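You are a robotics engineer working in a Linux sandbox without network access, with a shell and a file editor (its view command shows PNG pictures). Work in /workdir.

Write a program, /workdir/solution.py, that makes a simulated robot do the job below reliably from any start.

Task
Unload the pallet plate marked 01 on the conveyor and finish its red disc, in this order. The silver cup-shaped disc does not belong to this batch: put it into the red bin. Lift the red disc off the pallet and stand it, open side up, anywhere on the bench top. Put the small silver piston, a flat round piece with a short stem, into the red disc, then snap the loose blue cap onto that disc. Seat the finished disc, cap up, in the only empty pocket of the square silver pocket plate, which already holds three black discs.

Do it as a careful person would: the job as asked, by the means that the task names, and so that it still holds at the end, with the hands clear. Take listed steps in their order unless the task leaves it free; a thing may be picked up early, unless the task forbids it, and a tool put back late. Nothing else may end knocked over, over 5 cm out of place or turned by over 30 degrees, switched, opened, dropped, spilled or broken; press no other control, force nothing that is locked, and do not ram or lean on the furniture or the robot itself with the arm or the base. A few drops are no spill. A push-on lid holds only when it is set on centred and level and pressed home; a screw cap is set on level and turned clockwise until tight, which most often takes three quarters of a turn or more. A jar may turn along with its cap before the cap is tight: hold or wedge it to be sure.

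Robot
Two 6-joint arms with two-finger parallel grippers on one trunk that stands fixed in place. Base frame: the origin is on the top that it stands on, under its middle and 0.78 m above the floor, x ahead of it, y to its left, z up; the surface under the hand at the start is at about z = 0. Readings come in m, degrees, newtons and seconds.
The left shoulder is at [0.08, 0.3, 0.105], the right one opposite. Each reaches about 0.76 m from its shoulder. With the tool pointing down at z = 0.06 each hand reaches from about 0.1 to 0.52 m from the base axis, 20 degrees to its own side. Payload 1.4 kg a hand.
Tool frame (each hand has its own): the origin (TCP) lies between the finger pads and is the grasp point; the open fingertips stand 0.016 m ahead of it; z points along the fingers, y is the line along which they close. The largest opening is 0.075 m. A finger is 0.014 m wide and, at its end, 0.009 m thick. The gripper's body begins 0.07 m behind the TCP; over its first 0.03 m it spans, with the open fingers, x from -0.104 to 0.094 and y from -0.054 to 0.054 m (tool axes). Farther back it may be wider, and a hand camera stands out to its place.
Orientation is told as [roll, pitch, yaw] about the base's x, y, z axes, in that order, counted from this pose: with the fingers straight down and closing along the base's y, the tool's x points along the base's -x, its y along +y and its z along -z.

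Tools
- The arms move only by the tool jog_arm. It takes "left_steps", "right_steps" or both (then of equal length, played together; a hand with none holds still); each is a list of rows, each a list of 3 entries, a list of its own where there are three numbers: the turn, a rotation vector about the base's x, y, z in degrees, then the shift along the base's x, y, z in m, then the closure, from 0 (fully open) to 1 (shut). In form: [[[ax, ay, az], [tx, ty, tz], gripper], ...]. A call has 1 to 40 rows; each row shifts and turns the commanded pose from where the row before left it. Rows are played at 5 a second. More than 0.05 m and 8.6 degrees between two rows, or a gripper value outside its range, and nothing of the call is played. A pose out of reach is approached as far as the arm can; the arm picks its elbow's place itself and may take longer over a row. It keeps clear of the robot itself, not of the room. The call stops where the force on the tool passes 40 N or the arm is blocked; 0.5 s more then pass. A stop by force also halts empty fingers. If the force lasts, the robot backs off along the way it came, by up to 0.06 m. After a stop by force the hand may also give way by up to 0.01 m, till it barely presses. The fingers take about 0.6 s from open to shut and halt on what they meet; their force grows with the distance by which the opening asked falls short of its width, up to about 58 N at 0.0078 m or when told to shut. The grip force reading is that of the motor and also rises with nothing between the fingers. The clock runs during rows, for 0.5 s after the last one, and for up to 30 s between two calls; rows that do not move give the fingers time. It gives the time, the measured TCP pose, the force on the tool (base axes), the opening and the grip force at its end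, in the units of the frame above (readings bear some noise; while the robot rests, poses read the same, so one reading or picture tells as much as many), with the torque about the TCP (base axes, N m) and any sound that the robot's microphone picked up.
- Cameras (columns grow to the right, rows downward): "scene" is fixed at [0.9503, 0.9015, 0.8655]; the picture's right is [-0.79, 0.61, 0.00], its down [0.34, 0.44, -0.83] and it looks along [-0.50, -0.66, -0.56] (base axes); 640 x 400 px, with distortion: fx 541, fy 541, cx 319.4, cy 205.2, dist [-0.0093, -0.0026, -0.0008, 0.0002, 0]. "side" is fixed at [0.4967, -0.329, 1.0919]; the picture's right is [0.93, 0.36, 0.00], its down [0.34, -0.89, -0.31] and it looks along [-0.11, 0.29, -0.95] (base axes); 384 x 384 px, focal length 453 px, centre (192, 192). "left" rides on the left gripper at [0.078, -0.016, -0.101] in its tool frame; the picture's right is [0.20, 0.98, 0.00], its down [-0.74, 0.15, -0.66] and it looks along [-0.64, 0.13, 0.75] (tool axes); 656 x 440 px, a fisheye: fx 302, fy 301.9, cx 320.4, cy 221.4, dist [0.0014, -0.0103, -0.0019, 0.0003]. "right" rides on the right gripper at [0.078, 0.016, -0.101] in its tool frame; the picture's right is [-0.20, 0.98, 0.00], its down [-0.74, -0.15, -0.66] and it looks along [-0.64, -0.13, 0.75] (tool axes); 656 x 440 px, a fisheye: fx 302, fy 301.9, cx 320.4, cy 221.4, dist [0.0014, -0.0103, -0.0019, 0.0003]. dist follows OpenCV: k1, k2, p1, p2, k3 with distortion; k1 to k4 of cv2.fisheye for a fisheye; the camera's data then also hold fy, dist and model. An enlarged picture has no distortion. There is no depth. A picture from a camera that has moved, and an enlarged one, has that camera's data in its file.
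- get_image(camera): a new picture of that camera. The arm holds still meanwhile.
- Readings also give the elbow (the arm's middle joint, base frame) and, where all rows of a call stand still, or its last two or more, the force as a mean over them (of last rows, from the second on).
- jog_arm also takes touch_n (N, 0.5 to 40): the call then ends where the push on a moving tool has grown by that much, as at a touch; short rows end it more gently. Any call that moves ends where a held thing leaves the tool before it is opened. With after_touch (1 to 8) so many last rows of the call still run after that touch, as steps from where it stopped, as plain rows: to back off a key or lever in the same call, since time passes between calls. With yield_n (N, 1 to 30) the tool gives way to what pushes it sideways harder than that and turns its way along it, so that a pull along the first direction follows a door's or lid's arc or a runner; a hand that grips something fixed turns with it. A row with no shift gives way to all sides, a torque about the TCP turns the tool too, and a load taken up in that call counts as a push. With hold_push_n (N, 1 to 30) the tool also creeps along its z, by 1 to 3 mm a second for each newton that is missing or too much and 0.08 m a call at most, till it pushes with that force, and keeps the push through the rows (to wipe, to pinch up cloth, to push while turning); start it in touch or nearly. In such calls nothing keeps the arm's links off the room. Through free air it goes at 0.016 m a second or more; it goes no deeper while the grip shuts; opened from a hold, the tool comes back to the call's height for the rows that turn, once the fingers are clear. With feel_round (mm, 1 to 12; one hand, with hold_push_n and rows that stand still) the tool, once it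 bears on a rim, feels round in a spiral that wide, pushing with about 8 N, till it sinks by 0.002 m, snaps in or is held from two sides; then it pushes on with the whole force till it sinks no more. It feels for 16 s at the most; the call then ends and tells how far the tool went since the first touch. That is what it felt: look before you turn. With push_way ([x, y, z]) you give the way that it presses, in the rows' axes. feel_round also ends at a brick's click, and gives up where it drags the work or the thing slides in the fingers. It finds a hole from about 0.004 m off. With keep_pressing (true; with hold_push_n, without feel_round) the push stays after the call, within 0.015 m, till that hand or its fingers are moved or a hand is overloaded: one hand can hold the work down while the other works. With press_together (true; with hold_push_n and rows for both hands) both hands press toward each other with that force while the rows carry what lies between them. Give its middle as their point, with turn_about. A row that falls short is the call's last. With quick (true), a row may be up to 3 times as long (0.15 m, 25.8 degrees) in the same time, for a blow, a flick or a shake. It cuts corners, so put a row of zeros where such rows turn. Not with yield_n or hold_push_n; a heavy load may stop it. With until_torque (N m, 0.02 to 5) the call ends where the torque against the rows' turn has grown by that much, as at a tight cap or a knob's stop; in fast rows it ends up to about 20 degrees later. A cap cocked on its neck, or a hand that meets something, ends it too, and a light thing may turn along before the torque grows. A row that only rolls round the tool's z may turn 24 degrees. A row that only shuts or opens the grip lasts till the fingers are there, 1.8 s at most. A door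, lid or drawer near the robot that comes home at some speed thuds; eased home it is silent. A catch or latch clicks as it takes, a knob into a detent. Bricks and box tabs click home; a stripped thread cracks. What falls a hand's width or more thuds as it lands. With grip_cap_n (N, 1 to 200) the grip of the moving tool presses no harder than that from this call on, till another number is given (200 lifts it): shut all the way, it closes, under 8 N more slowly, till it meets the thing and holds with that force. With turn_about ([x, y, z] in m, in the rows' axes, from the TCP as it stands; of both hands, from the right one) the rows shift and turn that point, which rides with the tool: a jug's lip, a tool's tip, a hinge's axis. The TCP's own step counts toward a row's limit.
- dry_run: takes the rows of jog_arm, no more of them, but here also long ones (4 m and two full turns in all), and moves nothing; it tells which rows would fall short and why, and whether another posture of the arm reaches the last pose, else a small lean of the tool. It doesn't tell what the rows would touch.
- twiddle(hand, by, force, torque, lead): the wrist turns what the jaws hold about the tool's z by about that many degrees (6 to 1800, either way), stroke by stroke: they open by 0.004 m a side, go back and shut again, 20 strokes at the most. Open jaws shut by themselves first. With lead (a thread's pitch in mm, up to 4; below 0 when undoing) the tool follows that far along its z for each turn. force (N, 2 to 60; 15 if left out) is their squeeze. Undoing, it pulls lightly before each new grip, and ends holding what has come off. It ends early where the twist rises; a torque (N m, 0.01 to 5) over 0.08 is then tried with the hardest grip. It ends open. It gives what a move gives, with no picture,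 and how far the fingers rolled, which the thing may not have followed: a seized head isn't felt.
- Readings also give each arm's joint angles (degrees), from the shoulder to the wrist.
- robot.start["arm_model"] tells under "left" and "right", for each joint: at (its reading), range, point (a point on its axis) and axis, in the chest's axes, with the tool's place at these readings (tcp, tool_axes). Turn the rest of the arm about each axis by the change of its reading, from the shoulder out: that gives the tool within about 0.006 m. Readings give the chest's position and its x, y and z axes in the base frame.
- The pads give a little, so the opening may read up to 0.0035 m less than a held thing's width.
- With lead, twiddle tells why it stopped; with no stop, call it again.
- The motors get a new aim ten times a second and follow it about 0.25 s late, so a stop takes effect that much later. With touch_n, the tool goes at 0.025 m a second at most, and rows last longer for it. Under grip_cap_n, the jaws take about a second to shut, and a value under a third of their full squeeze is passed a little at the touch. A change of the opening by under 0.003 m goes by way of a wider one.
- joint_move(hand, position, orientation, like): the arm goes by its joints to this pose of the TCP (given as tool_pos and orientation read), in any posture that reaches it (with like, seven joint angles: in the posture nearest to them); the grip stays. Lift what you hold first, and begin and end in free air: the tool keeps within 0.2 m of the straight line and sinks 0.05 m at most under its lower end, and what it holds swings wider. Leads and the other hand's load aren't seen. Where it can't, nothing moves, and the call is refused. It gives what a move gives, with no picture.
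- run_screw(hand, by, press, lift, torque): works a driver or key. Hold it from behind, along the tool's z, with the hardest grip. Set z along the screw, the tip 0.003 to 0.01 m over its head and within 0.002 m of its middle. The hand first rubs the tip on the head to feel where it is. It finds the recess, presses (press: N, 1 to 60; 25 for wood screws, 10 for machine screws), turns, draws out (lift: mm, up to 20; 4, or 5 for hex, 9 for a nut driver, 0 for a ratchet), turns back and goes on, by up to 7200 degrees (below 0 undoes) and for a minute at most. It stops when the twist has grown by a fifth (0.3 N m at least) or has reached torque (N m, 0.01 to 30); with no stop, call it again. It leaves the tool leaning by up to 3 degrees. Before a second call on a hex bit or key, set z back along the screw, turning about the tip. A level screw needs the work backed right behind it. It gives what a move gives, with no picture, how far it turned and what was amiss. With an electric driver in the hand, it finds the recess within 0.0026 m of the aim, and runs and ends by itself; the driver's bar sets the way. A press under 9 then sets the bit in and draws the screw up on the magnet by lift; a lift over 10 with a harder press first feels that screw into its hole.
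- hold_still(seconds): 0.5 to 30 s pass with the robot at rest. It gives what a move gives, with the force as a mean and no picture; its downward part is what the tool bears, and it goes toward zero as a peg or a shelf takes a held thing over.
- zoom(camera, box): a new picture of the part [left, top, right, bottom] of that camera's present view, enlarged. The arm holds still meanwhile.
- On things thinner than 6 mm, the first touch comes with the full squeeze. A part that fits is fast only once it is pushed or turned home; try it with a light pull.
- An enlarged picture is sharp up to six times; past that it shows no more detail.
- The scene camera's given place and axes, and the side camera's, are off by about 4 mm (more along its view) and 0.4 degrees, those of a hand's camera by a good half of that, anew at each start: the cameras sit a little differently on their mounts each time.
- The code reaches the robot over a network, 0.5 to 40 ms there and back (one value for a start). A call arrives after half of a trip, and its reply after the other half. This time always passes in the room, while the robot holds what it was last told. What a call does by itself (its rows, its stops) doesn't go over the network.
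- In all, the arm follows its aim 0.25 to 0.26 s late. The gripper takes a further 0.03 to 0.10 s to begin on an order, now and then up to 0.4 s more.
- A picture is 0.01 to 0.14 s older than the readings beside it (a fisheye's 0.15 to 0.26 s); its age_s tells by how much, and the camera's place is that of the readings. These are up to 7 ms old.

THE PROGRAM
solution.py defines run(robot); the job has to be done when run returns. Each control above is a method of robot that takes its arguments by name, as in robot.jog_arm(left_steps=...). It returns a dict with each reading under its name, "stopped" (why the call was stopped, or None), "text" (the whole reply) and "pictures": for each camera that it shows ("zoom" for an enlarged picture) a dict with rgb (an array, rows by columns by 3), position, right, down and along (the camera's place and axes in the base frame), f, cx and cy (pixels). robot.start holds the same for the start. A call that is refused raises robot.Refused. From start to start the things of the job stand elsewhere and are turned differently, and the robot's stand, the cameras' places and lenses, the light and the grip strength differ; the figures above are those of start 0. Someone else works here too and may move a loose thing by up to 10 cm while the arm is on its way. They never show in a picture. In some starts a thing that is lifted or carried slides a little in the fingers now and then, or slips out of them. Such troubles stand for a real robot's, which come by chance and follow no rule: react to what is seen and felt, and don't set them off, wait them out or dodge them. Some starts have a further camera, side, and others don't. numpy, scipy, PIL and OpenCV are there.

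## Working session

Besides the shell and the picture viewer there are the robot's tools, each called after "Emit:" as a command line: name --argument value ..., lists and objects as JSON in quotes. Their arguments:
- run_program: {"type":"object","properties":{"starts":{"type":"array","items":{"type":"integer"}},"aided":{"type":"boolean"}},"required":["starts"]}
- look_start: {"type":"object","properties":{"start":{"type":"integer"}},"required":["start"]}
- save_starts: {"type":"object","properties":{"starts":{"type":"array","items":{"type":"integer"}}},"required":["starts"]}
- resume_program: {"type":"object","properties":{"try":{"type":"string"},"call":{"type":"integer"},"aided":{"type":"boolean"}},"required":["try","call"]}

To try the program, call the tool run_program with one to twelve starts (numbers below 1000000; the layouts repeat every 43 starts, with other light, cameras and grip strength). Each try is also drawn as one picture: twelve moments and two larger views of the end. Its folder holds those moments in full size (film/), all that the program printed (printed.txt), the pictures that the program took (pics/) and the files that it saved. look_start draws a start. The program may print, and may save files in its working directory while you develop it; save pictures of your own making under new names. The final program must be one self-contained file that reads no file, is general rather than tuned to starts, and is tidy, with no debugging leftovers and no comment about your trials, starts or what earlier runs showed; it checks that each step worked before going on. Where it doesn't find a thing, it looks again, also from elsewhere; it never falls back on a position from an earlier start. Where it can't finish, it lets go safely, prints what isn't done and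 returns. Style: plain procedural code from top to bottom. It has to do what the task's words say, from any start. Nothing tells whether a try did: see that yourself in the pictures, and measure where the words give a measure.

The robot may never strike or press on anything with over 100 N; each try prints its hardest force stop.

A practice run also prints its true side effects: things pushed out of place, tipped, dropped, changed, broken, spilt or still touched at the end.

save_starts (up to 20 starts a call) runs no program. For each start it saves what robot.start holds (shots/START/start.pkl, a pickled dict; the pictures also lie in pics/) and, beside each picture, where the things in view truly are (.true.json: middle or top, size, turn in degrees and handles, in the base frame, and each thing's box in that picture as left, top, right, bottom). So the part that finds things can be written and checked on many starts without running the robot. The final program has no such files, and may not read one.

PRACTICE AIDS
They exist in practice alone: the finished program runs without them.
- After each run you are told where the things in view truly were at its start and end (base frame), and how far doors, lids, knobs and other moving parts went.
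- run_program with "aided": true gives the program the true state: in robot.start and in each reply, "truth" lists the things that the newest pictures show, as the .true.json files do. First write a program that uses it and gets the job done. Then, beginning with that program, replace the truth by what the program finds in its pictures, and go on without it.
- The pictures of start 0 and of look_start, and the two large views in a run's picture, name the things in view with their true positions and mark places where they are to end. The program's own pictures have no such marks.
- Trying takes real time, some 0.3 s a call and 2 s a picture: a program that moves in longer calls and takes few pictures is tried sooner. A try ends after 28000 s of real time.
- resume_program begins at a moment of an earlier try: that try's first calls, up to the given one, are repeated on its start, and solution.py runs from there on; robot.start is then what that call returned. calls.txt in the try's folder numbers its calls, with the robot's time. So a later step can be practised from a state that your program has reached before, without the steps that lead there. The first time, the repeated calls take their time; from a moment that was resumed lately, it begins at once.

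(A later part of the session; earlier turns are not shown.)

```bash
cd /workdir && cat src/p1_*.py
```

```text
# ---------------------------------------------------------------- geometry

def unit(v):
    return v / np.maximum(np.linalg.norm(v, axis=-1, keepdims=True), 1e-12)


def rotation(vector):
    return cv2.Rodrigues(np.asarray(vector, float))[0]


def turn_between(start, end):
    """The rotation vector that takes the axes start to the axes end."""
    return Rotation.from_matrix(end @ start.T).as_rotvec()


def tool_axes(yaw, tilt, roll=0.0):
    """Axes of a hand that faces yaw, its fingers tilted forward from straight down."""
    turn = Rotation.from_euler("xyz", [roll, -tilt, yaw], degrees=True)
    return turn.as_matrix() @ np.diag([-1.0, 1.0, -1.0])


def heading(yaw):
    return np.array([np.cos(np.radians(yaw)), np.sin(np.radians(yaw)), 0.0])


def bearing(vector):
    return np.degrees(np.arctan2(vector[1], vector[0]))


def apart(a, b):
    """Level distance between two places."""
    return np.linalg.norm((np.asarray(a) - b) * FLAT, axis=-1)


def lean(axis):
    """Degrees between an axis and the vertical."""
    return np.degrees(np.arccos(np.clip(axis[2], -1, 1)))


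def across(axis):
    """Two directions square to an axis and to each other."""
    first = unit(np.cross(axis, np.eye(3)[np.abs(axis).argmin()]))
    return first, np.cross(axis, first)


# -------------------------------------------------------------- kinematics

def arm_base(job, hand):
    return np.array(job.arms[hand]["point"][0]) * FLAT


def forward(job, hand, joints):
    """The TCP's place and axes at these joint angles, and each joint's point and axis."""
    arm = job.arms[hand]
    turn, origin, points, axes = np.eye(3), job.chest.copy(), [], []
    for i in TURNING_JOINTS:
        axis, point = unit(np.array(arm["axis"][i])), np.array(arm["point"][i])
        points.append(turn @ point + origin)
        axes.append(turn @ axis)
        step = rotation(axis * np.radians(joints[i] - arm["at"][i]))
        origin = origin + turn @ (point - step @ point)
        turn = turn @ step
    return turn @ arm["tcp"] + origin, turn @ np.array(arm["tool_axes"]).T, np.array(points), np.array(axes)


def inverse(job, hand, pos, axes):
    """The joint angles that give this pose, near enough, and the degrees they keep from their limits."""
    arm, base = job.arms[hand], arm_base(job, hand)
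    points, hinge, finger = np.array(arm["point"]), np.array(arm["axis"][6]), axes[:, 2]
    points[5] = points[6] + hinge * ((points[5] - points[6]) @ hinge)
    wrist = pos + axes @ arm["tool_axes"] @ (points[5] - arm["tcp"]) - job.chest - base
    out, side = heading(bearing(wrist)), heading(bearing(wrist) + 90)
    # In the arm's plane, as complex numbers whose angle grows downward.
    plane = heading(-OUTWARD[hand] * arm["at"][0]) - 1j * UP
    shoulder, upper, fore, last = np.diff([base, *points[[1, 3, 4, 5]]], axis=0) @ plane
    dip = np.angle(finger @ (out - 1j * UP))
    target = wrist @ (out - 1j * UP) - shoulder - abs(last) * np.exp(1j * dip)
    bend = np.arccos(np.clip((abs(target) ** 2 - abs(upper) ** 2 - abs(fore) ** 2) / (2 * abs(upper * fore)), -1, 1))
    lift = np.angle(target / (abs(upper) + abs(fore) * np.exp(1j * bend)))
    pitches = np.degrees([lift, bend, dip - lift - bend] - np.angle([upper, fore / upper, last / fore]))
    knuckle = unit(np.cross(finger, side))
    joints = np.array(arm["at"]) * [0, 1, 0, 1, 1, 0, 0] + [0, 0, 0, 0, 0, 90, 0]
    joints[[1, 3, 4]] += pitches
    joints[[0, 5, 6]] += OUTWARD[hand] * np.array([-bearing(wrist), np.degrees(np.arcsin(finger @ side)),
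                                                   bearing(np.array([np.cross(knuckle, finger), -knuckle]) @ axes[:, 1])])
    low, high = np.array(arm["range"]).T + job.offset[hand]
    return joints, min(np.minimum(joints - low, high - joints)[TURNING_JOINTS].min(), np.degrees(bend) - 8)


def corrected(job, hand, joints, pos, axes, sign=1):
    """Where a frame that rides on the hand truly is, given where it is read; with sign -1, the other way round."""
    old_pos, old_axes = forward(job, hand, joints)[:2]
    new_pos, new_axes = forward(job, hand, joints + sign * job.offset[hand])[:2]
    turn = new_axes @ old_axes.T
    return new_pos + turn @ (pos - old_pos), turn @ axes


def read_pose(readings, hand):
    roll, pitch, yaw = readings[hand + "_orientation"]
    return np.array(readings[hand + "_tool_pos"]), tool_axes(yaw, -pitch, roll)


def joint_angles(job, hand):
    return np.array(job.readings[hand + "_joint angles"])


def pose(job, hand):
    return corrected(job, hand, joint_angles(job, hand), *read_pose(job.readings, hand))


def opening(job, hand):
    return job.readings[hand + "_gripper_width"]


# ------------------------------------------------------------------ motion

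def play(job, rows, **options):
    """Play the (turn, shift) rows of each hand, with the closure that it was last given."""
    count = max(len(some) for some in rows.values())
    steps = {hand + "_steps": [[np.degrees(turn).tolist(), by.tolist(), job.closure[hand]]
                               for turn, by in some + [(STILL, STILL)] * (count - len(some))]
             for hand, some in rows.items()}
    for first in range(0, count, 40):
        reply = job.robot.jog_arm(**{key: some[first:first + 40] for key, some in steps.items()}, **options)
        job.readings.update(reply)
        job.snapped |= "snap" in reply["text"]
        if reply["stopped"]:
            break
    return reply


def shift(job, hand, by, turn=STILL, step=0.02, **options):
    """Move in a straight line from where the hand stands."""
    count = int(max(1, np.ceil(np.linalg.norm(by) / step), np.ceil(np.degrees(np.linalg.norm(turn)) / 4)))
    return play(job, {hand: [(turn / count, by / count)] * count + [(STILL, STILL)]}, **options)


def as_read(job, hand, pos, axes):
    """What the readings will be when the hand truly is at this pose."""
    return corrected(job, hand, inverse(job, hand, pos, axes)[0], pos, axes, sign=-1)


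def swing_rows(job, hand, pos, axes, step, start=None):
    """Rows that take a hand to a pose, in an arc round its arm's base."""
    base = arm_base(job, hand)
    start_pos, start_axes = as_read(job, hand, *start) if start else read_pose(job.readings, hand)
    end_pos, end_axes = as_read(job, hand, pos, axes)
    swing = UP * np.radians(bearing(end_pos - base) - bearing(start_pos - base))
    stretch = rotation(-swing) @ (end_pos - base) - (start_pos - base)
    twist = turn_between(start_axes, rotation(-swing) @ end_axes)
    length = np.hypot(np.linalg.norm(stretch), abs(swing[2]) * max(apart(start_pos, base), apart(end_pos, base)))
    count = int(max(length / step, np.degrees(abs(swing[2]) + np.linalg.norm(twist)) / max(7, 200 * step))) + 1
    path = [(rotation(swing * t) @ (start_pos - base + stretch * t), rotation(swing * t) @ rotation(twist * t))
            for t in np.linspace(0, 1, count + 1)]
    return [(turn_between(a[1], b[1]), b[0] - a[0]) for a, b in zip(path, path[1:])]


def move(job, hand, pos, axes, step=0.03, **options):
    return play(job, {hand: swing_rows(job, hand, pos, axes, step) + [(STILL, STILL)]}, **options)


def ease(job, hand, pos, axes, step=0.01):
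    """Move to a pose close to other things, and tell whether nothing was in the way."""
    return not move(job, hand, pos, axes, step, touch_n=GUARD_FORCE)["stopped"]


def settle(job, hand, pos, axes, tolerance=0.001):
    """Ease to a pose and work off what the soft joints leave over; tells whether nothing was in the way."""
    clear, left = ease(job, hand, pos, axes), np.inf
    for _ in range(5):
        at, now = pose(job, hand)
        before, left = left, np.linalg.norm((pos - at) * [1, 1, 0.5])
        if not clear or left < tolerance or left > max(0.003, 0.85 * before):
            break
        clear = not shift(job, hand, 0.65 * (pos - at), 0.5 * turn_between(now, axes), touch_n=GUARD_FORCE)["stopped"]
    return clear and left < 0.003 + tolerance


def lower(job, hand, by, force=6, step=0.001, clear=0.0):
    """Go straight down until the hand touches something, and tell whether it did.

    The joints' friction can feel like a touch, so a stop on the stretch that should be clear is tried again.
    """
    start, axes = pose(job, hand)
    for more in (0, 2, 4):
        stopped = move(job, hand, start - by * UP, axes, step=step, touch_n=force + more)["stopped"]
        if not stopped or start[2] - pose(job, hand)[0][2] > clear:
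            break
    return bool(stopped)


def raise_by(job, hand, by, step=0.006):
    pos, axes = pose(job, hand)
    move(job, hand, pos + by * UP, axes, step=step)


def set_opening(job, hand, width):
    """Give the fingers a new aim; they go there with the hand's next rows."""
    job.closure[hand] = float(np.clip(1 - width / FULL_OPENING, 0, 1))


def station(job, hand, yaw, reach=0.22, height=0.2, tilt=14):
    """A raised pose near the arm's base, facing outward."""
    return arm_base(job, hand) + reach * heading(yaw) + height * UP, tool_axes(yaw, tilt)


def squeeze(job, hand, width, **options):
    """Open or shut the fingers where they are."""
    set_opening(job, hand, width)
    play(job, {hand: [(STILL, STILL)] * 5}, **options)


def drawn_in(job, hand, pos, axes):
    """A pose near this one from which the arm can swing round clear of everything; loads are carried low."""
    base = arm_base(job, hand)
    height = 0.12 if job.held and job.held.hand == hand else np.clip(pos[2], 0.12, 0.24)
    reach = np.clip(apart(pos, base), 0.2 + 0.002 * max(0, tilt_of(axes) - 15), 0.28)
    return base + unit((pos - base) * FLAT) * reach + height * UP, axes


def route_rows(job, hand, pos, axes, step=0.03):
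    """Rows from where a hand hovers to a raised pose; a long way leads past the arm's base."""
    here = pose(job, hand)
    route = [(pos, axes)]
    if apart(here[0], pos) > 0.16:
        route = [drawn_in(job, hand, *here), drawn_in(job, hand, pos, axes)] + route
    return sum((swing_rows(job, hand, *end, step, start) for start, end in zip([None] + route, route)), []) + [(STILL, STILL)]


def parking(job, hand):
    return station(job, hand, 40 * OUTWARD[hand])


def park(job, hand):
    if np.linalg.norm(pose(job, hand)[0] - parking(job, hand)[0]) > 0.04:
        play(job, {hand: route_rows(job, hand, *parking(job, hand))})


def make_way(job, hand):
    park(job, "left" if hand == "right" else "right")


def travel(job, hand, pos, axes):
    """Take a hand to a raised pose, with the other one out of its way; if it meets anything, it draws back and says False."""
    job.busy = hand
    make_way(job, hand)
    stopped = play(job, {hand: route_rows(job, hand, pos, axes)})["stopped"] or ""
    if "force" in stopped or "blocked" in stopped:
        move(job, hand, *drawn_in(job, hand, *pose(job, hand)), step=0.015)
        return False
    if np.linalg.norm(pose(job, hand)[0] - pos) > 0.006:
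        move(job, hand, pos, axes)
    return True
```

```bash
cd /workdir && cat src/p3_*.py src/p4_*.py
```

```text
# ------------------------------------------- first sightings in a wide view

def ring(radius, count=24):
    return radius * np.array([heading(yaw) for yaw in np.arange(count) * 360 / count])


def on_level(view, wanted, height, reach=0.6):
    """Where every other one of the wanted pixels meets the level at this height."""
    looks = rays(view, 2 * np.argwhere((wanted & (view.usable > 0))[::2, ::2])[:, ::-1])
    drop = view.eye[2] - height
    looks = looks[looks[:, 2] < -abs(drop) / reach]
    return view.eye - looks * drop / looks[:, 2:]


def peaks(feet, scores, least):
    """The best few places that lie apart, each after its score."""
    found, scores = [], scores.copy()
    while len(found) < 3 and len(scores) and scores.max() > least:
        found.append((scores.max(), feet[scores.argmax()]))
        scores[apart(feet, found[-1][1]) < 0.04] = -1
    return found


def coloured_places(view, wanted, shape, height, slack):
    """Feet of the coloured patches whose size puts them near this height, give or take the angle slack."""
    _, _, stats, middles = cv2.connectedComponentsWithStats((wanted & (view.usable > 0)).astype(np.uint8))
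    found = []
    for (_, _, wide, tall, area), middle in zip(stats[1:], middles[1:]):
        look = rays(view, middle)
        if area < 120 or area < 0.45 * wide * tall or look[2] > -0.1:
            continue
        angle = np.arccos(look @ view.axes[:, 2])
        face = np.pi * shape.radius ** 2 * -look[2] + 1.6 * shape.radius * shape.height * np.hypot(*look[:2])
        distance = MM * view.focal[0] * np.sqrt(face / (area * np.sinc(angle / np.pi)))
        foot = view.eye + distance * look - MM * shape.height / 2 * UP
        if abs(foot[2] - height) < 0.02 + slack * distance and distance < 0.65:
            found.append((1 - abs(foot[2] - height) / 0.05, foot))
        elif height == 0 and 0.7 < (view.eye[2] - foot[2]) / view.eye[2] < 1.45 and view.eye[2] < -0.55 * look[2]:
            found.append((0.0, (view.eye - look * (view.eye[2] - MM * shape.height / 2) / look[2]) * FLAT))
    return found


def grey_places(view, radius, height):
    """Feet of small round things without colour that stand mostly clear on the bench."""
    middles = on_level(view, (view.bare == 0) & (np.abs(view.colour[..., 1:]).max(2) < 0.25), MM * height)
    clear = look_up(view.bare, project(view, middles[:, None] + ring(MM * (1.2 * radius + 9)))).mean(1)
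    filled = 1 - look_up(view.bare, project(view, middles[:, None] + ring(MM * 0.6 * radius, 8))).mean(1)
    shades = look_up(view.colour, project(view, middles[:, None] + ring(MM * 0.7 * radius, 8)))
    grey = (np.median(shades[..., 0], 1) > -0.8) & (np.abs(shades[..., 1:]).max((1, 2)) < 0.35)
    likely = (clear > 0.35) & (filled > 0.7) & grey
    rim = round_shape(radius, 0, 0, [(radius, 0, -180, 172, 0, ANY)]).edges[::2]
    scores = scan(view, view.slopes, rim, middles[likely], UP) + 0.3 * clear[likely]
    return peaks(middles[likely] * FLAT, scores, 0.5)


def pocket_places(view):
    """Floors of the round pockets that make a square with three dark discs."""
    dark = (view.colour[..., 0] < -0.9) | (view.colour[..., 2] - view.colour[..., 1] > 0.7)
    dark = cv2.blur(dark.astype(np.float32), (11, 11))
    rims = on_level(view, (dark < 0.3) & (np.abs(view.colour[..., 1]) < 0.25)
                    & (ndimage.minimum_filter(view.bare, 45) == 0), PLATE_TOP)
    beside = look_up(dark, project(view, rims[:, None] + ring(POCKET_PITCH) + 0.012 * UP))
    opposite = look_up(dark, project(view, rims[:, None] + ring(POCKET_PITCH * 2 ** 0.5) + 0.012 * UP))
    square = np.minimum(opposite, np.minimum(np.roll(beside, 3, 1), np.roll(beside, -3, 1))).max(1)
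    likely = (square > 0.4) & (beside.mean(1) < 0.45) & (apart(rims, STILL) < WORK_RADIUS)
    floors = rims[likely] * FLAT + POCKET_FLOOR * UP
    return peaks(floors, scan(view, view.slopes, SHAPES["pocket"].edges[::4], floors, UP) + 0.2 * square[likely], 0.5)


def among_black_discs(view, floor):
    """Whether the outlines of three black discs make a square with a pocket, whose distance is known only roughly."""
    floors = view.eye + (floor - view.eye) * np.linspace(0.82, 1.18, 13)[:, None, None]
    beside, opposite = (scan(view, view.slopes, SHAPES["black disc"].edges[::3], (floors + ring(radius, 144)).reshape(-1, 3), UP)
                        for radius in (POCKET_PITCH, POCKET_PITCH * 2 ** 0.5))
    beside, opposite = (ndimage.maximum_filter(scores.reshape(13, 144), 3, mode=("nearest", "wrap"))
                        for scores in (beside, opposite))
    say('   among', (opposite + np.roll(beside, 18, 1) + np.roll(beside, -18, 1)).max() / 3)
    return (opposite + np.roll(beside, 18, 1) + np.roll(beside, -18, 1)).max() / 3 > 0.28


def bin_places(view):
    """Middles of the bin's floor that make its silhouette cover a brick-red patch."""
    brick = (view.colour[..., 1] > 0.3) & (np.abs(view.colour[..., 2] + 0.14) < 0.17) & (view.usable > 0)
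    _, patches, stats, middles = cv2.connectedComponentsWithStats(
        cv2.morphologyEx(brick.astype(np.uint8), cv2.MORPH_CLOSE, np.ones((5, 5))))
    corners = np.array([[x, y, z] for x, z in BIN_PROFILE for y in (-BIN_HALF_WIDTH, 0, BIN_HALF_WIDTH)])
    usable, found = view.usable[::2, ::2] > 0, []
    for label in np.flatnonzero(stats[1:, cv2.CC_STAT_AREA] > 900) + 1:
        look, patch = rays(view, middles[label]), patches[::2, ::2] == label
        if look[2] > -0.3:
            continue

        def misfit(state):
            hull = project(view, state * FLAT + corners @ rotation(UP * state[2] * 10).T) / 2
            cover = np.zeros(patch.shape, np.uint8)
            cv2.fillConvexPoly(cover, cv2.convexHull(np.clip(8 * hull, -9999, 9999).astype(np.int32)), 1, shift=3)
            cover = (cover > 0) & usable
            return -(cover & patch).sum() / (cover | patch).sum()

        start = (view.eye - look * (view.eye[2] - 0.025) / look[2]) * FLAT
        starts = [start + UP * yaw / 10 for yaw in np.arange(6) * np.pi / 3]
        fits = [minimize(misfit, state, method="Nelder-Mead",
                         options=dict(initial_simplex=state + 0.025 * np.eye(4)[:, 1:], xatol=1e-3, fatol=5e-3))
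                for state in starts]
        best = min(fits, key=lambda fit: fit.fun)
        if best.fun < -0.6:
            found.append((-best.fun, best.x * FLAT))
    return found


def silver_places(view, red):
    """Feet of grey cups that stand one seat's pitch from the red disc on its pallet."""
    feet = red + np.vstack([ring(SEAT_PITCH + more, 400) for more in (-0.002, 0, 0.002)])
    return peaks(feet, scan(view, view.slopes, SHAPES["silver disc on the pallet"].edges, feet, UP), 0.1)


def places(job, view, name):
    """Where a wide view seems to show the thing, as (score, foot), the likeliest first."""
    shape, slack = SHAPES.get(name), 0.08 if job.calibrations[view.hand] else 0.2
    if name == "bin":
        found = bin_places(view)
    elif name == "pocket":
        found = pocket_places(view)
    elif name == "piston":
        found = grey_places(view, 14.5, 3)
    elif name == "silver disc":
        found = grey_places(view, 22, 12)
    elif name == "silver disc on the pallet":
        found = silver_places(view, job.places["red disc on the pallet"])
    elif name == "cap":
        found = coloured_places(view, view.colour[..., 2] - view.colour[..., 1] > 0.3, shape, 0, slack)
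    else:
        wanted = (view.colour[..., 1] > 0.5) & (view.colour[..., 2] > 0.03)
        if name in ("covered disc", "finished disc"):
            blue = cv2.dilate((view.colour[..., 2] - view.colour[..., 1] > 0.3).astype(np.uint8), np.ones((3, 3))) > 0
            wanted = ndimage.binary_propagation(wanted, mask=wanted | blue)
        found = coloured_places(view, wanted, shape, shape.level, slack)
    found = [(score, foot) for score, foot in found if name not in ("piston", "cap") or apart(foot, STILL) < WORK_RADIUS]
    return sorted(found, key=lambda entry: -entry[0])


# ---------------------------------------------------------------- planning

def hand_points(width):
    """Points on the outside of a hand that is open this wide, in its tool frame; those of the fingers come first."""
    half = width / MM / 2
    points = [(x, side * (half + y), z) for z, front, thick in FINGER_CUTS for side in (1, -1)
              for x, y in ((7, thick), (7, 0), ((front + 7) / 2, thick), (front, 4))]
    points += [(x, side * (max(wide, half + 31) if wide > 50 else wide), z) for x, z, wide in BODY_CUTS for side in (-1, 0, 1)]
    return MM * np.array(points)


def room_map(job, cleared=()):
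    """For each cell of the bench, its distance from what is not known to be bare; cleared lists (place, radius) to leave out."""
    bare = np.zeros(CELLS.shape[:2], bool)
    for view in job.views:
        pixels, slant = project(view, CELLS), apart(CELLS, view.eye) / view.eye[2]
        bare[(look_up(view.usable, pixels) > 0) & (slant < 1)] = False
        bare |= (look_up(view.bare, pixels) > 0) & (slant < 2.2)
    for place, radius in cleared:
        bare |= apart(CELLS, place) < radius
    return CELL * (ndimage.distance_transform_edt(bare) - ndimage.distance_transform_edt(~bare))


def room_at(room, points):
    return look_up(room, (points - CELLS[0, 0])[..., 1::-1] / CELL)


def box_distance(points, low, high):
    """Least distance of these points from a box; below 0 where one lies in it."""
    beyond = np.maximum(low - points, points - high)
    return (np.linalg.norm(beyond.clip(0), axis=1) + beyond.max(1).clip(None, 0)).min()


def headroom(job, points):
    """Least distance of these points from the conveyor, the pallet, the arms' columns and the mast."""
    distances = [apart(points, STILL).min() - 0.05]
    distances += [np.maximum(apart(points, arm_base(job, hand)) - 0.04, points[:, 2] - 0.15).min() for hand in HANDS]
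    if job.pallet:
        distances += [box_distance((points - job.pallet.origin) @ job.pallet.axes, *box) for box in CONVEYOR_BOXES]
    return min(distances)


def foot_room(job, hand, pos, axes, width):
    """Least distance of a hand from the arms' feet as the robot, which keeps clear of them, reckons it."""
    pos, axes = as_read(job, hand, pos, axes)
    points = pos + hand_points(width) @ axes.T
    return min(box_distance(points - arm_base(job, who), *ARM_FOOT_BOX) for who in HANDS)


def tcp_over(foot, axes, tips):
    """The TCP that puts the grip point on the upright through foot, the lowest fingertip corner so high over it."""
    lowest = 0.016 * axes[2, 2] - 0.007 * abs(axes[2, 0])
    return foot - axes @ GRIP_POINT * FLAT + (tips - lowest) * UP


def facing(axes):
    """The level direction in which a hand faces."""
    return unit(np.cross(axes[:, 1], UP))


def tilt_of(axes):
    return np.degrees(np.arcsin(axes[:, 2] @ facing(axes)))


def hover_over(foot, axes):
    """Where a hand waits, and from where its camera sees the place well, before it goes in."""
    if foot[2] > HOVER:
        return tcp_over(foot, axes, 0.045) - 0.06 * facing(axes)
    back = 0.002 * max(0, tilt_of(axes) - 25)
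    return tcp_over(foot, axes, 0) * FLAT - back * facing(axes) + HOVER * UP


def risk(job, room, hand, foot, axes, grip):
    """How near a hand that holds a thing at foot, or its line of sight, comes to anything else: 0 well clear, 1 at a touch."""
    def nearness(distance):
        return max(0, 1 - distance / 0.015) ** 2

    def clearance(points, clutter):
        return np.maximum(room_at(room, points), points[:, 2] - clutter).min()

    outside = hand_points(grip.opening) @ axes.T
    pos, hover = tcp_over(foot, axes, grip.tips), hover_over(foot, axes)
    if foot[2] > HOVER:
        return nearness(headroom(job, hover + outside))
    points = pos + outside
    sight_line = np.linspace(foot, pos + 0.03 * UP + axes @ (job.mount["left"][0] * [1, 0, 1]), 12)[2:8]
    # Only the fingers' flat backs may pass close by the control box and its buttons.
    ahead = foot * FLAT + 0.04 * UP + [0.042 * heading(bearing(facing(axes)) + turn) for turn in range(-75, 76, 30)]
    return (nearness(clearance(points, LOW_CLUTTER)) + 0.1 * nearness(clearance(points, TALL_CLUTTER))
            + nearness(points[8 * len(FINGER_CUTS):, 2].min()) + nearness(foot_room(job, hand, pos, axes, grip.opening))
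            + nearness(headroom(job, np.vstack([points, points + 0.02 * UP, points + 0.04 * UP, hover + outside, ahead])))
            + min(1, nearness(clearance(sight_line, LOW_CLUTTER / 2))) / 2 + min(2, nearness(headroom(job, sight_line))))


def reachable(job, hand, foot, axes, grip):
    return all(inverse(job, hand, pos, axes)[1] > 2 for pos in (tcp_over(foot, axes, grip.tips + 0.02), hover_over(foot, axes)))


def stances(job, room, hand, foot, tilt, grip, seating=False):
    """The ways in which a hand can face a place, as (cost, axes); to seat a part, it must also tip it and draw it back."""
    straight, reach, options = bearing(foot - arm_base(job, hand)), apart(foot, arm_base(job, hand)), []
    for twist in range(-105, 106, 15):
        level, tipped = (tool_axes(straight + twist, tilt + more) for more in (0, grip.tipping * seating))
        poses = [(foot - back * facing(level), axes) for back in (0, grip.draw) for axes in (level, tipped)]
        if all(reachable(job, hand, place, axes, grip) for place, axes in (poses if seating else poses[:1])):
            awkward = 0.003 * abs(twist) + max(0.2 * reach, 8 * (0.19 - reach))
            options.append((risk(job, room, hand, foot, tipped, grip) + awkward, tipped))
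    return options


def shun(job, hand, foot, axes, cost=1):
    """Note a stance that has failed, so that it and those like it cost more from now on."""
    job.shunned.append((hand, foot, axes, cost))


def cheapest(job, hand, foot, options):
    """The best of these stances, as (cost, axes), given those that have failed at this place before."""
    failed = [(axes, more) for who, place, axes, more in job.shunned if who == hand and apart(place, foot) < 0.02]
    return min(((cost + sum(more * np.exp(-(np.linalg.norm(axes - other) / 0.4) ** 2) for other, more in failed), axes)
                for cost, axes in options), key=lambda option: option[0])


def within_reach(job, hand, foot, axes, grip, down=True):
    """Ask the robot whether the hand gets over a place, and down to it, without meeting a joint's end or the robot itself."""
    make_way(job, hand)
    hover, pos = (hover_over(foot, axes), axes), tcp_over(foot, axes, grip.tips)
    # The robot reckons with the fingers as they stand, which matters beside an arm's foot.
    if not job.held and abs(opening(job, hand) - grip.opening) > 0.003 and foot_room(job, hand, pos, axes, FULL_OPENING) < 0.015:
        squeeze(job, hand, grip.opening)
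    rows = route_rows(job, hand, *hover, 0.12) + swing_rows(job, hand, pos, axes, 0.12, hover) * down
    steps = [[np.degrees(turn).tolist(), by.tolist(), 0.0] for turn, by in rows]
    return "fall short" not in job.robot.dry_run(**{hand + "_steps": steps})["text"]


def choose(job, stops, grip, tilts, looked):
    """The safest hand, and its axes at each (foot, radius) of its stops, to take a thing at the first and seat it at the next.

    A hand that has not just looked at the thing will see it a little elsewhere, so it need only get over it.
    """
    room = room_map(job, sum(stops.values(), []))
    feet = {hand: [foot for foot, _ in some] for hand, some in stops.items()}
    table = {(hand, tilt): [stances(job, room, hand, foot, tilt, grip, bool(i or job.held)) for i, foot in enumerate(feet[hand])]
             for hand in feet for tilt in tilts}
    for _ in range(25):
        plans = []
        for (hand, tilt), options in table.items():
            if all(options):
                costs, axes = zip(*(cheapest(job, hand, foot, some) for foot, some in zip(feet[hand], options)))
                cost = sum(costs) + 0.006 * abs(tilt - 15)
                plans.append(SimpleNamespace(hand=hand, tilt=tilt, axes=axes, risk=costs[0], cost=cost))
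        if not plans:
            return None
        plan = min(plans, key=lambda plan: plan.cost - 0.15 * (plan.hand == (looked or job.busy)))
        blocked = [(foot, axes) for foot, axes, down in zip(feet[plan.hand], plan.axes, (plan.hand == looked, True))
                   if not within_reach(job, plan.hand, foot, axes, grip, down)]
        say('plan', plan.hand, plan.tilt, [round(bearing(facing(a)) - bearing(f - arm_base(job, plan.hand))) for a, f in zip(plan.axes, feet[plan.hand])], plan.cost, plan.risk, 'BLOCKED' if blocked else '')
        if not blocked:
            return plan
        for foot, axes in blocked:
            shun(job, plan.hand, foot, axes, 3)
    return None


def choose_turn(job, name):
    """How to take a tipped disc so that tilting the hand, from plan.tilt to plan.end, turns it toward upright.

    Where it lies too awkwardly for that, the two are equal, and it is only moved to a better place.
    """
    foot, axis = job.places[name], job.tipped[name]
    lying, room, plans = abs(axis[2]) < 0.5, room_map(job, [(foot, CLEARED[name])]), []
    for hand in HANDS:
        straight = bearing(foot - arm_base(job, hand))
        for yaw in (bearing(axis), bearing(-axis)) if lying else straight + np.arange(-90, 91, 30):
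            for tilt in range(-25, 46, 10):
                axes, way = tool_axes(yaw, tilt), np.sign(axis @ heading(yaw) if lying else 10 - tilt)
                end = np.clip(tilt + 90 * way, -25, 45)
                end = end if abs(end - tilt) >= (50 if lying else 70) else tilt
                if reachable(job, hand, foot, axes, DISC_GRIP):
                    awkward = 0.3 * (1 - heading(yaw) @ heading(straight)) + 2 * strain(job, hand, foot)
                    cost = risk(job, room, hand, foot, axes, DISC_GRIP) + awkward
                    plans.append(SimpleNamespace(hand=hand, tilt=tilt, end=end, axes=[axes], risk=cost,
                                                 cost=cost - 0.01 * abs(end - tilt)))
    return next((plan for plan in sorted(plans, key=lambda plan: plan.cost)[:6]
                 if within_reach(job, plan.hand, foot, plan.axes[0], DISC_GRIP)), None)


def strain(job, hand, place):
    """How far a place is outside the ring in which a hand works well with its fingers nearly upright."""
    distance = apart(place, arm_base(job, hand))
    return np.maximum(distance - 0.4, 0.24 - distance).clip(0)


def work_spot(job, hand, tilt, partners):
    """A free place on the bench from which one hand also gets to each of partners, and how this hand faces it."""
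    room = room_map(job)
    spots = CELLS[(np.abs(CELLS[..., 0] - 0.3) < 0.14) & (np.abs(CELLS[..., 1]) < 0.45)][::7]
    costs = 15 * (0.08 - room_at(room, spots)).clip(0) + 0.7 * apart(spots, [0.28, 0, 0])
    for name in partners:
        if name in job.places:
            costs += 4 * np.min([strain(job, who, spots) + strain(job, who, job.places[name]) for who in HANDS], 0)
    for who, place, _, more in job.shunned:
        costs += more * (who == hand) * (apart(spots, place) < 0.04)
    options = []
    for _ in range(16):
        spot, cost = spots[costs.argmin()], costs.min()
        costs[apart(spots, spot) < 0.03] = np.inf
        if room_at(room, spot) > 0.04:
            options += [(cost + more, spot, axes) for more, axes in stances(job, room, hand, spot, tilt, DISC_GRIP)]
    return next(((spot, axes) for _, spot, axes in sorted(options, key=lambda option: option[0])[:30]
                 if within_reach(job, hand, spot, axes, DISC_GRIP)), (None, None))
```

```bash
cd /workdir && cat src/p2_*.py src/dbg.py; cat dev/final.py dev/sum.py
```

```text
# ---------------------------------------------------------------- pictures

def project(view, points):
    """Pixels at which a view shows these places."""
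    x, y, z = np.moveaxis((points - view.eye) @ view.axes, -1, 0)
    if view.fisheye is None:
        scale = 1 / np.maximum(z, 1e-3)
    else:
        radius = np.hypot(x, y) + 1e-12
        angle = np.arctan2(radius, z)
        scale = angle * np.polyval(view.fisheye, angle * angle) / radius
    return np.stack([x * scale, y * scale], -1) * view.focal + view.centre


def rays(view, pixels):
    """Directions in which a wide view's pixels look."""
    flat = (pixels - view.centre) / view.focal
    radius = np.linalg.norm(flat, axis=-1, keepdims=True)
    angle = radius
    for _ in range(3):
        angle = radius / np.polyval(view.fisheye, angle * angle)
    return np.concatenate([unit(flat) * np.sin(angle), np.cos(angle)], -1) @ view.axes.T


def look_up(image, pixels):
    """The image's values at the nearest pixels; those outside get the border's."""
    index = np.clip(np.rint(pixels).astype(int), 0, [image.shape[1] - 1, image.shape[0] - 1])
    return image[index[..., 1], index[..., 0]]


def sample(image, pixels):
    """The image's values between its pixels."""
    return cv2.remap(image, pixels.astype(np.float32), None, cv2.INTER_LINEAR)


def channels(rgb, blur):
    """Brightness, redness and blueness on a log scale, so that steps do not depend on the light."""
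    log = np.log(cv2.GaussianBlur(rgb.astype(np.float32), (0, 0), blur) + 12)
    return np.dstack([log.mean(2), log[..., 0] - log[..., 1], log[..., 2] - log[..., 1]])


def slopes_of(rgb, blur):
    image = channels(rgb, blur)
    return np.stack([cv2.Sobel(image, -1, 1, 0), cv2.Sobel(image, -1, 0, 1)], 2) / 4


def hide(view, points):
    """Mark what lies behind the hull of these places as not to be used."""
    hull = cv2.convexHull(np.clip(project(view, points), -3000, 3000).astype(np.int32))
    cv2.fillConvexPoly(view.usable, hull, 0)


def drum(foot, axis, radius, low, high):
    """Points on the two rims of a cylinder, whose sizes are in mm."""
    first, second = across(axis)
    angles = np.linspace(0, 2 * np.pi, 24)[:, None]
    rim = radius * (np.cos(angles) * first + np.sin(angles) * second)
    return foot + MM * np.vstack([rim + low * axis, rim + high * axis])


def hide_held(job, view):
    held, shape = job.held, SHAPES[job.held.name]
    foot, axis = view.tool_pos + view.tool_axes @ held.foot, view.tool_axes @ held.axis
    hide(view, drum(foot, axis, shape.radius + 1, 0, 8 if held.name == "piston" else shape.height))


def redness(view, foot, radii, heights, angles):
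    """How red a view shows places round an upright axis: radii and heights in mm, angles from the far side."""
    beyond = bearing(foot - view.eye)
    points = [foot + MM * (r * heading(beyond + angle) + z * UP) for r in radii for z in heights for angle in angles]
    return np.median(look_up(channels(view.rgb, 1.5)[..., 1], project(view, np.array(points))))


def shows_base(view, foot, axis, height):
    """Whether the end of a disc that its axis points to is its base: a plain face, with no bore and no blue cap."""
    image = channels(view.rgb, 1.5)
    inner, rim, edge = (look_up(image, project(view, drum(foot, axis, radius, level, level)))
                        for radius, level in ((13.5, height), (17, height), (20, height - 2)))
    return np.percentile(np.abs(inner - rim).max(1), 70) < 0.15 and np.percentile(edge[:, 2] - edge[:, 1], 75) < 0.2


def shows_empty(view, floor):
    """Whether a pocket's floor looks like the plate round it."""
    image = channels(view.rgb, 1.5)
    inner, outer = (project(view, drum(floor, UP, radius, level, level)) for radius, level in ((10, 3), (26, 7)))
    inner, outer = (np.median(look_up(image, pixels[np.argsort(look_up(view.usable, pixels), kind="stable")[-20:]]), 0)
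                    for pixels in (inner, outer))
    say('   empty', (inner - outer).astype(float).round(2).tolist())
    return inner[0] - outer[0] > -0.8 and np.abs(inner - outer)[1:].max() < 0.3


def shows_silver(view, middle):
    """Whether what lies round this place is bright and without colour."""
    image = channels(view.rgb, 1.5)
    shades = look_up(image, project(view, drum(middle, unit(view.eye - middle), 11, 0, 0)))
    shade = np.median(shades, 0) - np.median(image[view.usable > 0], 0)
    say('   silver', shade.astype(float).round(2).tolist())
    return shade[0] > -1.0 and np.abs(shade[1:]).max() < 0.12


def camera_pose(picture):
    axes = Rotation.from_matrix(np.array([picture["right"], picture["down"], picture["along"]]).T)
    return np.array(picture["position"]), axes.as_matrix()


def place_view(job, view):
    """Set a view's camera and hand to where they were, by the latest joint offsets."""
    view.eye, view.axes = corrected(job, view.hand, view.joints, *view.read)
    mount_pos, mount_axes = job.mount[view.hand]
    view.tool_axes = view.axes @ mount_axes.T
    view.tool_pos = view.eye - view.tool_axes @ mount_pos
    view.eye = view.eye + view.tool_axes @ job.camera_shift[view.hand]
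    return view


def align_camera(job, view):
    """Refine where a camera sits on its hand by where it sees the dark outline of the shut fingers."""
    levels, halves = np.array(FINGER_OUTLINE).T
    edges = [([0, side * np.interp(z, levels, halves), z], [0, side, 0]) for z in range(-20, 23, 2) for side in (1, -1)]
    edges += [([0, y, levels[-1]], [0, 0, 2]) for y in np.linspace(-1, 1, 9)]
    points, outward = MM * np.array(edges).transpose(1, 0, 2)
    points = points + [0, 0.0012 * OUTWARD[view.hand], 0] + job.camera_shift[view.hand] - CAMERA_SHIFTS[:, None]
    brightness = channels(view.rgb, 1.0)[..., 0]
    outer, inner = (sample(brightness, project(view, view.tool_pos + (points + step * outward) @ view.tool_axes.T))
                    for step in (0.4, -0.4))
    contrast = (outer - inner).clip(0, 1).mean(1)
    job.shift_votes[view.hand] += contrast / contrast.max()
    job.camera_shift[view.hand] = CAMERA_SHIFTS[job.shift_votes[view.hand].argmax()]
    place_view(job, view)


def make_view(job, hand, picture):
    view = SimpleNamespace(
        hand=hand, rgb=picture["rgb"], joints=joint_angles(job, hand), read=camera_pose(picture),
        focal=np.array([picture["f"], picture.get("fy", picture["f"])]), centre=np.array([picture["cx"], picture["cy"]]),
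        fisheye=np.r_[1, picture["dist"]][::-1] if picture.get("model") == "fisheye" else None)
    place_view(job, view)
    view.usable = np.pad(np.ones(np.subtract(view.rgb.shape[:2], 6), np.uint8), 3)
    if view.fisheye is not None:
        rows, columns = np.indices(view.usable.shape)
        view.usable[np.hypot(columns - view.centre[0], rows - view.centre[1]) > LENS_ANGLE * view.focal[0]] = 0
    half = opening(job, hand) / MM / 2
    for side in (1, -1):
        for pair in zip(FINGER_COVER, FINGER_COVER[1:]):
            corners = [[x, side * (half + y), z] for z, front, back, thick in pair for x in (front, back) for y in (-1, thick)]
            hide(view, view.tool_pos + MM * np.array(corners) @ view.tool_axes.T)
    hide(view, view.tool_pos + MM * np.array([[x, y, -68] for x in (-106, 0) for y in range(-50, 51, 20)]) @ view.tool_axes.T)
    return view


def wide_view(job, hand):
    view = make_view(job, hand, job.robot.get_image(camera=hand)["pictures"][hand])
    if opening(job, hand) < 0.001:
        align_camera(job, view)
    if job.held and job.held.hand == hand:
        hide_held(job, view)
    view.slopes = slopes_of(view.rgb, 1.1)
    view.bare = bare_bench(view)
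    view.colour = channels(view.rgb, 1.0)
    view.colour -= np.median(view.colour[(view.bare if view.bare.any() else view.usable) > 0], 0)
    for earlier in job.views:
        earlier.rgb = earlier.slopes = earlier.colour = None
    job.views.append(view)
    return view


def close_view(job, hand, middle, radius):
    """An enlarged picture of the ball of this radius round middle; None where the camera does not see it."""
    lens = job.lens[hand]
    pos, axes = pose(job, hand)
    lens.eye, lens.axes = pos + axes @ job.mount[hand][0], axes @ job.mount[hand][1]
    pixel, size = project(lens, middle), np.array(lens.rgb.shape[1::-1])
    if not look_up(np.pad(np.ones(size[::-1] - 8), 4), pixel):
        return None
    half = np.clip(radius * lens.focal[0] / np.linalg.norm(middle - lens.eye), 45, 150)
    pixel = np.clip(pixel, half, size - half)
    box = [int(edge) for edge in np.r_[pixel - half, pixel + half]]
    return make_view(job, hand, job.robot.zoom(camera=hand, box=box)["pictures"]["zoom"])


def bare_bench(view):
    """Which pixels of a wide view show empty bench: those of large smooth patches."""
    edges = np.linalg.norm(view.slopes, axis=(2, 3)) > 0.05
    _, specks, stats, _ = cv2.connectedComponentsWithStats(edges.astype(np.uint8))
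    edges &= (stats[:, cv2.CC_STAT_AREA] > 25)[specks]
    smooth = cv2.erode((~edges & (view.usable > 0)).astype(np.uint8), np.ones((5, 5)))
    count, patches = cv2.connectedComponents(smooth, connectivity=4)
    near = CELLS[apart(CELLS, view.eye) < 2 * view.eye[2]]
    areas = np.bincount(look_up(patches, project(view, near)), minlength=count) * CELL ** 2
    areas[0] = 0
    return cv2.dilate((areas >= max(1e-3, min(0.03, areas.max())))[patches].astype(np.uint8), np.ones((7, 7))) & view.usable


# ------------------------------------------------------------ round things

def round_shape(radius, height, level, arcs, sides=()):
    """Edge points of a turned part, in mm from the middle of its foot, which stands at level (m).

    An arc is (radius, height, from, to, rounding, step), its angles counted from the side that
    faces the camera; a side is (radius, from, to, step). step is how the picture's channels
    change across that edge, going outward.
    """
    rows = [(r, z, np.radians(angle), 0, rounding, *step) for r, z, first, last, rounding, step in arcs
            for angle in np.linspace(first, last, max(4, int((last - first) * r / 80)))]
    rows += [(r, z, 0, side, 0, *step) for r, low, high, step in sides
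             for side in (1, -1) for z in np.arange(low, high, 1.5)]
    return SimpleNamespace(radius=radius, height=height, level=level, edges=np.array(rows))


def plain_cylinder(height):
    arcs = [(19, 1, -80, 80, 1, ANY), (19, height - 1, 100, 260, 1, ANY), (19.6, height - 0.4, -70, 70, 0, ANY)]
    return round_shape(20, height, 0, arcs, [(19.95, 3, height - 2, ANY)])


ANY, RED, BLUE, DARK, LIGHT = (0, 0, 0), (0, -1, 0), (0, 0.7, -0.7), (1, 0, 0), (-1, 0, 0)
RED_FOOT, RED_WALL = (19, 1, -80, 80, 1, RED), (19.95, 3, 23, RED)
CAP_TOP = [(19, 28, 100, 260, 1, BLUE), (19.95, 25.1, -70, 70, 0, BLUE)]
RED_TOP = [(19, 24, 100, 260, 1, RED), (16, 24, -70, 70, -1, DARK)]
SILVER_TOP = [(19, 24, 95, 265, 1, ANY), (16, 24, -70, 70, -1, ANY)]
SHAPES = {
    "red disc": round_shape(20, 25, 0, [RED_FOOT] + RED_TOP, [RED_WALL]),
    "red disc on the pallet": round_shape(20, 25, PALLET_SEAT, RED_TOP, [(19.95, 7, 23, RED)]),
    "finished disc": round_shape(20, 29, 0, [RED_FOOT] + CAP_TOP, [RED_WALL]),
    "seated disc": round_shape(20, 29, POCKET_FLOOR, CAP_TOP, [(19.95, 10, 23, RED)]),
    "covered disc": round_shape(20, 29, 0, [RED_FOOT], [(19.95, 3, 20, RED)]),
    "silver disc": plain_cylinder(25),
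    "tipped silver disc": plain_cylinder(25),
    "tipped red disc": plain_cylinder(25),
    "tipped finished disc": plain_cylinder(29),
    "silver disc on the pallet": round_shape(20, 25, PALLET_SEAT, SILVER_TOP + [(22, 4, -80, 80, 0, ANY)], [(19.95, 7, 23, ANY)]),
    "cap": round_shape(20, 8, 0, [(19.95, 4.2, -80, 80, 0, BLUE), (19, 7, 100, 260, 1, BLUE)]),
    "piston": round_shape(15, 16, 0, [(13.75, 3.1, -90, 90, 1, DARK), (14.45, 3.8, -70, 70, 0, LIGHT),
                                      (13.45, 5.1, 110, 250, 1, ANY)], [(3.7, 8, 15, ANY)]),
    "piston from above": round_shape(15, 16, 0, [(13.45, 5.1, -180, 176, 1, ANY), (3.2, 15.5, -180, 150, 0.5, ANY)]),
    "black disc": round_shape(20, 22, POCKET_FLOOR, [(20, 7, -80, 80, 0, DARK), (19, 23, 100, 260, 1, DARK)],
                              [(19.95, 9, 20, DARK)]),
    "pocket": round_shape(22, 7, POCKET_FLOOR, [(21.5, 6, -180, 176, 0, ANY)]),
}


def outline(view, edges, foot, axis):
    """Pixels of a shape's edge points, and their outward normals, for one foot or for many."""
    radius, height, angle, side, rounding = edges[:, :5].T[..., None]
    foot = foot[..., None, :]
    toward = view.eye - foot - ((view.eye - foot) @ axis)[..., None] * axis
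    angle = angle + side * np.arccos(np.minimum(1, MM * radius / np.linalg.norm(toward, axis=-1, keepdims=True)))
    toward = unit(toward)
    sideways = np.cross(axis, toward)
    cos, sin = np.cos(angle), np.sin(angle)
    points = foot + MM * (height * axis + radius * (cos * toward + sin * sideways))
    tangents = np.where(side, side * axis, cos * sideways - sin * toward)
    points += MM * rounding * unit(np.cross(tangents, view.eye - points))
    pixels = project(view, points)
    return pixels, unit(project(view, points + 1e-4 * tangents) - pixels)[..., ::-1] * [-1, 1]


def response(steps, wanted):
    """How strongly steps in the channels go the way that is wanted; any way counts where none is."""
    return np.where(wanted.any(-1), (steps * wanted).sum(-1), np.linalg.norm(steps, axis=-1))


def scan(view, slopes, edges, feet, axis):
    """How well a shape's outline lies on the picture's edges, for each of many places."""
    scores = []
    for some in np.array_split(feet, len(feet) // 2000 + 1):
        pixels, normals = outline(view, edges, some, axis)
        slope, normals = look_up(slopes, pixels), normals[..., None]
        over = response(slope[..., 0, :] * normals[..., 0, :] + slope[..., 1, :] * normals[..., 1, :], edges[:, 5:])
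        along = np.linalg.norm(slope[..., 0, :] * normals[..., 1, :] - slope[..., 1, :] * normals[..., 0, :], axis=-1)
        worth = over / (np.abs(over) + 0.05) - 0.6 * along / (along + 0.05)
        scores.append((worth * look_up(view.usable, pixels)).mean(1))
    return np.concatenate(scores)


def rough_foot(view, shape, guess, axis, reach, depth):
    """The place near guess at which the shape's outline best meets the picture's edges."""
    line = guess + MM * shape.edges[0, 1] * axis - view.eye
    scale = pixels_per_mm(view, guess)
    step = max(0.7, reach / 20)
    offsets = np.arange(-reach, reach + step, step)
    offsets = np.array([(a, b) for a in offsets for b in offsets if np.hypot(a, b) <= reach]) @ across(unit(line)) * MM
    feet = np.vstack([guess + (line + offsets) * stretch - line for stretch in np.arange(1 - depth, 1.001 + depth, 0.03)])
    slopes = slopes_of(view.rgb, max(0.9, 0.8 * step * scale)) * max(1, 0.9 * step * scale)
    return feet[scan(view, slopes, shape.edges[::2], feet, axis).argmax()]


def pixels_per_mm(view, place):
    steps = project(view, place + MM * np.array(across(unit(place - view.eye)))) - project(view, place)
    return np.sqrt(abs(np.linalg.det(steps)))


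def locate(view, name, guess, axis=UP, reach=12, depth=0.06, give=4.0):
    """Fit a shape to an enlarged view, starting within reach (mm) of guess and about give degrees of axis.

    It returns the foot, the axis, and as fit the share of the outline that lies on edges.
    """
    shape = SHAPES[name]
    guess = rough_foot(view, shape, guess, axis, reach, depth)
    scale = pixels_per_mm(view, guess)
    image, leans = channels(view.rgb, max(0.6, 0.12 * scale)), np.radians(across(axis))
    state = np.r_[guess / MM, 0, 0]
    step = max(0.25, 0.05 * scale)
    width = max(2, round(0.2 * scale / step))

    def draw(state):
        return outline(view, shape.edges, state[:3] * MM, unit(axis + state[3:] @ leans))

    for span in (1.5, 1.0, 0.7, 0.5):
        pixels, normals = draw(state)
        count = int(max(span * scale, 1.5) / step) + width
        offsets = np.arange(-count, count + 1) * step
        lines = pixels[:, None] + offsets[:, None] * normals[:, None]
        profiles = np.mean([sample(image, lines + by * scale * normals[:, None, ::-1] * [1, -1]) for by in (-0.3, 0, 0.3)], 0)
        steps = response(profiles[:, 2 * width:] - profiles[:, :-2 * width], shape.edges[:, None, 5:])
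        best, strength, shown = steps.argmax(1), steps.max(1), look_up(view.usable, pixels) > 0
        good = shown & (best > 0) & (best < steps.shape[1] - 1) & (strength > 0.03)
        if good.sum() < 12:
            return SimpleNamespace(foot=guess, axis=axis, fit=0.0)
        found = pixels + offsets[best + width, None] * normals
        weights = np.sqrt(strength[good] / (strength[good] + 0.05))
        solution = least_squares(
            lambda x: np.r_[((draw(x)[0] - found) * normals).sum(1)[good] * weights / scale, 0.3 * x[3:] / give],
            state, loss="soft_l1" if span > 1.2 else "cauchy", f_scale=span / 3, x_scale=[1, 1, 1, give, give], max_nfev=15)
        state = solution.x
    close = np.abs(solution.fun[:-2] / weights) < max(0.3, 0.6 / scale)
    return SimpleNamespace(foot=state[:3] * MM, axis=unit(axis + state[3:] @ leans),
                           fit=close.sum() / max(shown.sum(), 0.6 * len(shown)))


def calibrate(job, view, sighting, height, axis_noise):
    """Refine the arm's joint offsets by a thing known to stand upright at this height, and move the sighting along."""
    hand = view.hand
    seen_foot, seen_axis = (sighting.foot - view.eye) @ view.axes, sighting.axis @ view.axes
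    points, hinges = forward(job, hand, view.joints + job.offset[hand])[2:]
    slopes = np.radians(np.vstack([np.cross(hinges, UP).T[:2], np.cross(hinges, sighting.foot - points).T[2:]]))
    doubt = job.doubt[hand] + np.diag((0.15 * OFFSET_SPREAD) ** 2)
    noise = np.diag([np.radians(axis_noise), np.radians(axis_noise), 0.006 * np.linalg.norm(seen_foot)]) ** 2
    gain = doubt @ slopes.T @ np.linalg.inv(slopes @ doubt @ slopes.T + noise)
    job.offset[hand][TURNING_JOINTS] -= gain @ np.r_[sighting.axis[:2], sighting.foot[2] - height]
    job.doubt[hand] = doubt - gain @ slopes @ doubt
    job.calibrations[hand] += 1
    for earlier in job.views + [view]:
        place_view(job, earlier)
    sighting.foot, sighting.axis = view.eye + view.axes @ seen_foot, view.axes @ seen_axis




# ---- dev only
import pickle as _pk, time as _time
class _Log:
    def __init__(s,robot): s.r=robot; s.L=[('start',{},_strip(robot.start))]; s.Refused=robot.Refused; s.start=robot.start; s.truth={}; s.note(robot.start)
    def note(s,r):
        for t in r.get('truth') or []:
            s.truth.setdefault(t['name'],[]).append((len(s.L)-1,t))
    def __getattr__(s,n):
        def f(**k):
            t0=_time.time(); r=getattr(s.r,n)(**k); s.L.append((n,k,dict(_strip(r),real=_time.time()-t0))); s.note(r)
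            ex=[l for l in (r.get('text') or '').split('\n') if l and not l.startswith(('left_','right_','chest','time_s','left joints','right joints'))] if n not in('zoom','get_image') else []
            ex=[l for l in ex if not l.startswith('stops so far')]
            if ex and "every row is in reach" not in ex[0]: say('      #',' | '.join(ex)[:260])
            return r
        return f
def _strip(r):
    r=dict(r)
    if r.get('pictures'): r['pictures']={c:{k:v for k,v in p.items() if k!='rgb'} for c,p in r['pictures'].items()}
    return r
_RB=[None]; _EX=[]
def say(*a):
    a=[np.round(x*1e3,1).tolist() if isinstance(x,np.ndarray) else round(float(x),3) if isinstance(x,(float,np.floating)) else x for x in a]
    print(len(_RB[0].L)-1 if _RB[0] else 0,*a,file=open('out.txt','a'))
def keep(tag,**k): _EX.append((len(_RB[0].L)-1,tag,k))
_run=run
def run(robot):
    rb=_RB[0]=_Log(robot); t=_time.time(); c=_time.process_time()
    try: _run(rb)
    finally:
        say('real',_time.time()-t,'cpu',_time.process_time()-c); _pk.dump((rb.L,_EX),open('log.pkl','wb'))
def _near(name,foot):
    key={'finished':'disc','tipped':'disc','covered':'disc','seated':'disc','red':'disc','silver':'disc','pocket':'silver plate second pocket'}.get(name.split()[0],name); best=None
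    L=_RB[0].truth.get(key,[]); L=[t for c,t in L if c==L[-1][0]]
    for t in L:
        p=np.array(t.get('centre',t.get('top')))*1.0
        if 'foot_top_z' in t: p[2]=t['foot_top_z'][0]
        if best is None or np.linalg.norm(p-foot)<np.linalg.norm(best[0]-foot): best=(p,t.get('tilt'))
    return best
def show(view,tag,s,guess,name=None):
    name=name or tag; b=_near(name,s.foot); name=tag if tag in SHAPES else name
    say('   fit',view.hand[0],tag,s.fit,s.foot,'ax',np.degrees(s.axis[:2]).round(1).tolist(),'d',s.foot-guess,*(['err',np.round((s.foot-b[0])*1e3).astype(int).tolist(),b[1]] if b else []))
    keep('fit',name=name,label=tag,fit=s.fit,px=outline(view,SHAPES[name].edges,s.foot,s.axis)[0],guess=(guess-view.eye)@view.axes,foot=(s.foot-view.eye)@view.axes,axis=s.axis@view.axes,up=UP@view.axes,usable=np.packbits(view.usable))
def tru(*names):
    r=_RB[0].L[-1][2].get('truth') or []
    say('   TRUE',[(t['name'],t['centre'],t['tilt']) for t in r if t['name'] in names and t['centre'][2]<.1 and not(t['name']=='disc' and t['size'][2]<.024)])
"""Final build: the sources without the development lines."""
import glob,re,ast
text=''.join(open(f).read() for f in sorted(glob.glob('/workdir/src/p?_*.py')))
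lines=[l for l in text.split('\n') if not re.match(r'\s*(say|show|keep|tru)\(',l)]
text='\n'.join(lines).rstrip('\n')+'\n'
text=re.sub(r'\n{4,}','\n\n\n',text)
ast.parse(text)
open('/workdir/tmp/final.py','w').write(text)
print(len(text.split('\n')),'lines; longest',max(map(len,text.split('\n'))))
import sys,glob,re
for run in sorted(glob.glob('/workdir/runs/'+sys.argv[1]+'*')):
    try: T=open(run+'/out.txt').read().split('\n')
    except Exception: print(run,'no log'); continue
    ev=[]
    for i,l in enumerate(T):
        if 'LOST' in l and 'opened' in T[i-1]: continue
        if ' opened ' in l and float(l.split()[-1])>.003: ev.append('REGRIP')
        n=l.split(' ')[0]
        if '=====' in l: ev.append(n+':'+l.split()[-1].split('_')[0].upper())
        elif 'LOST' in l: ev.append(n+':LOST-'+l.split()[2])
        elif 'BUMP' in l: ev.append(n+':BUMP-'+l.split()[2])
        elif 'thud' in l: ev.append(n+':thud')
        elif 'gripped' in l and float(l.split('[')[0].split()[-1])<.003: ev.append(n+':missed')
        elif 'piston_in sunk' in l: ev.append(l.split()[1][:3]+'%.0f'%float(l.split()[-1]))
        elif 'cap sunk' in l: ev.append('cap%.1f'%float(l.split()[-2])+l.split()[-1][0])
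        elif ' pressed ' in l: ev.append('press'+l.split()[-1][0])
        elif 'centre cap' in l: ev.append('centre')
        elif 'in pocket' in l: ev.append('pk'+l.split('pocket ')[1].replace(' ',''))
        elif ' turn ' in l and '#' not in l: ev.append(n+':turn')
        elif 'set down' in l: ev.append('down')
        elif 'BLOCKED' in l: ev.append('blk')
        elif '#' in l and 'stopped' in l and 'changed by as much' not in l and 'left the tool' not in l: ev.append(n+':STOP('+l.split('): ')[-1][:30]+')')
        elif '#' in l and 'out of reach' in l: ev.append(n+':reach')
        elif ' plan ' in l and '#' not in l:
            c=float(l.split(']')[-1].split()[0])
            if c>.8: ev.append(n+':risk%.1f'%c)
        elif ' real ' in l: ev.append('| %s calls %.0fs'%(n,float(l.split()[2])))
    print(run.split('/')[-1],' '.join(ev))
```

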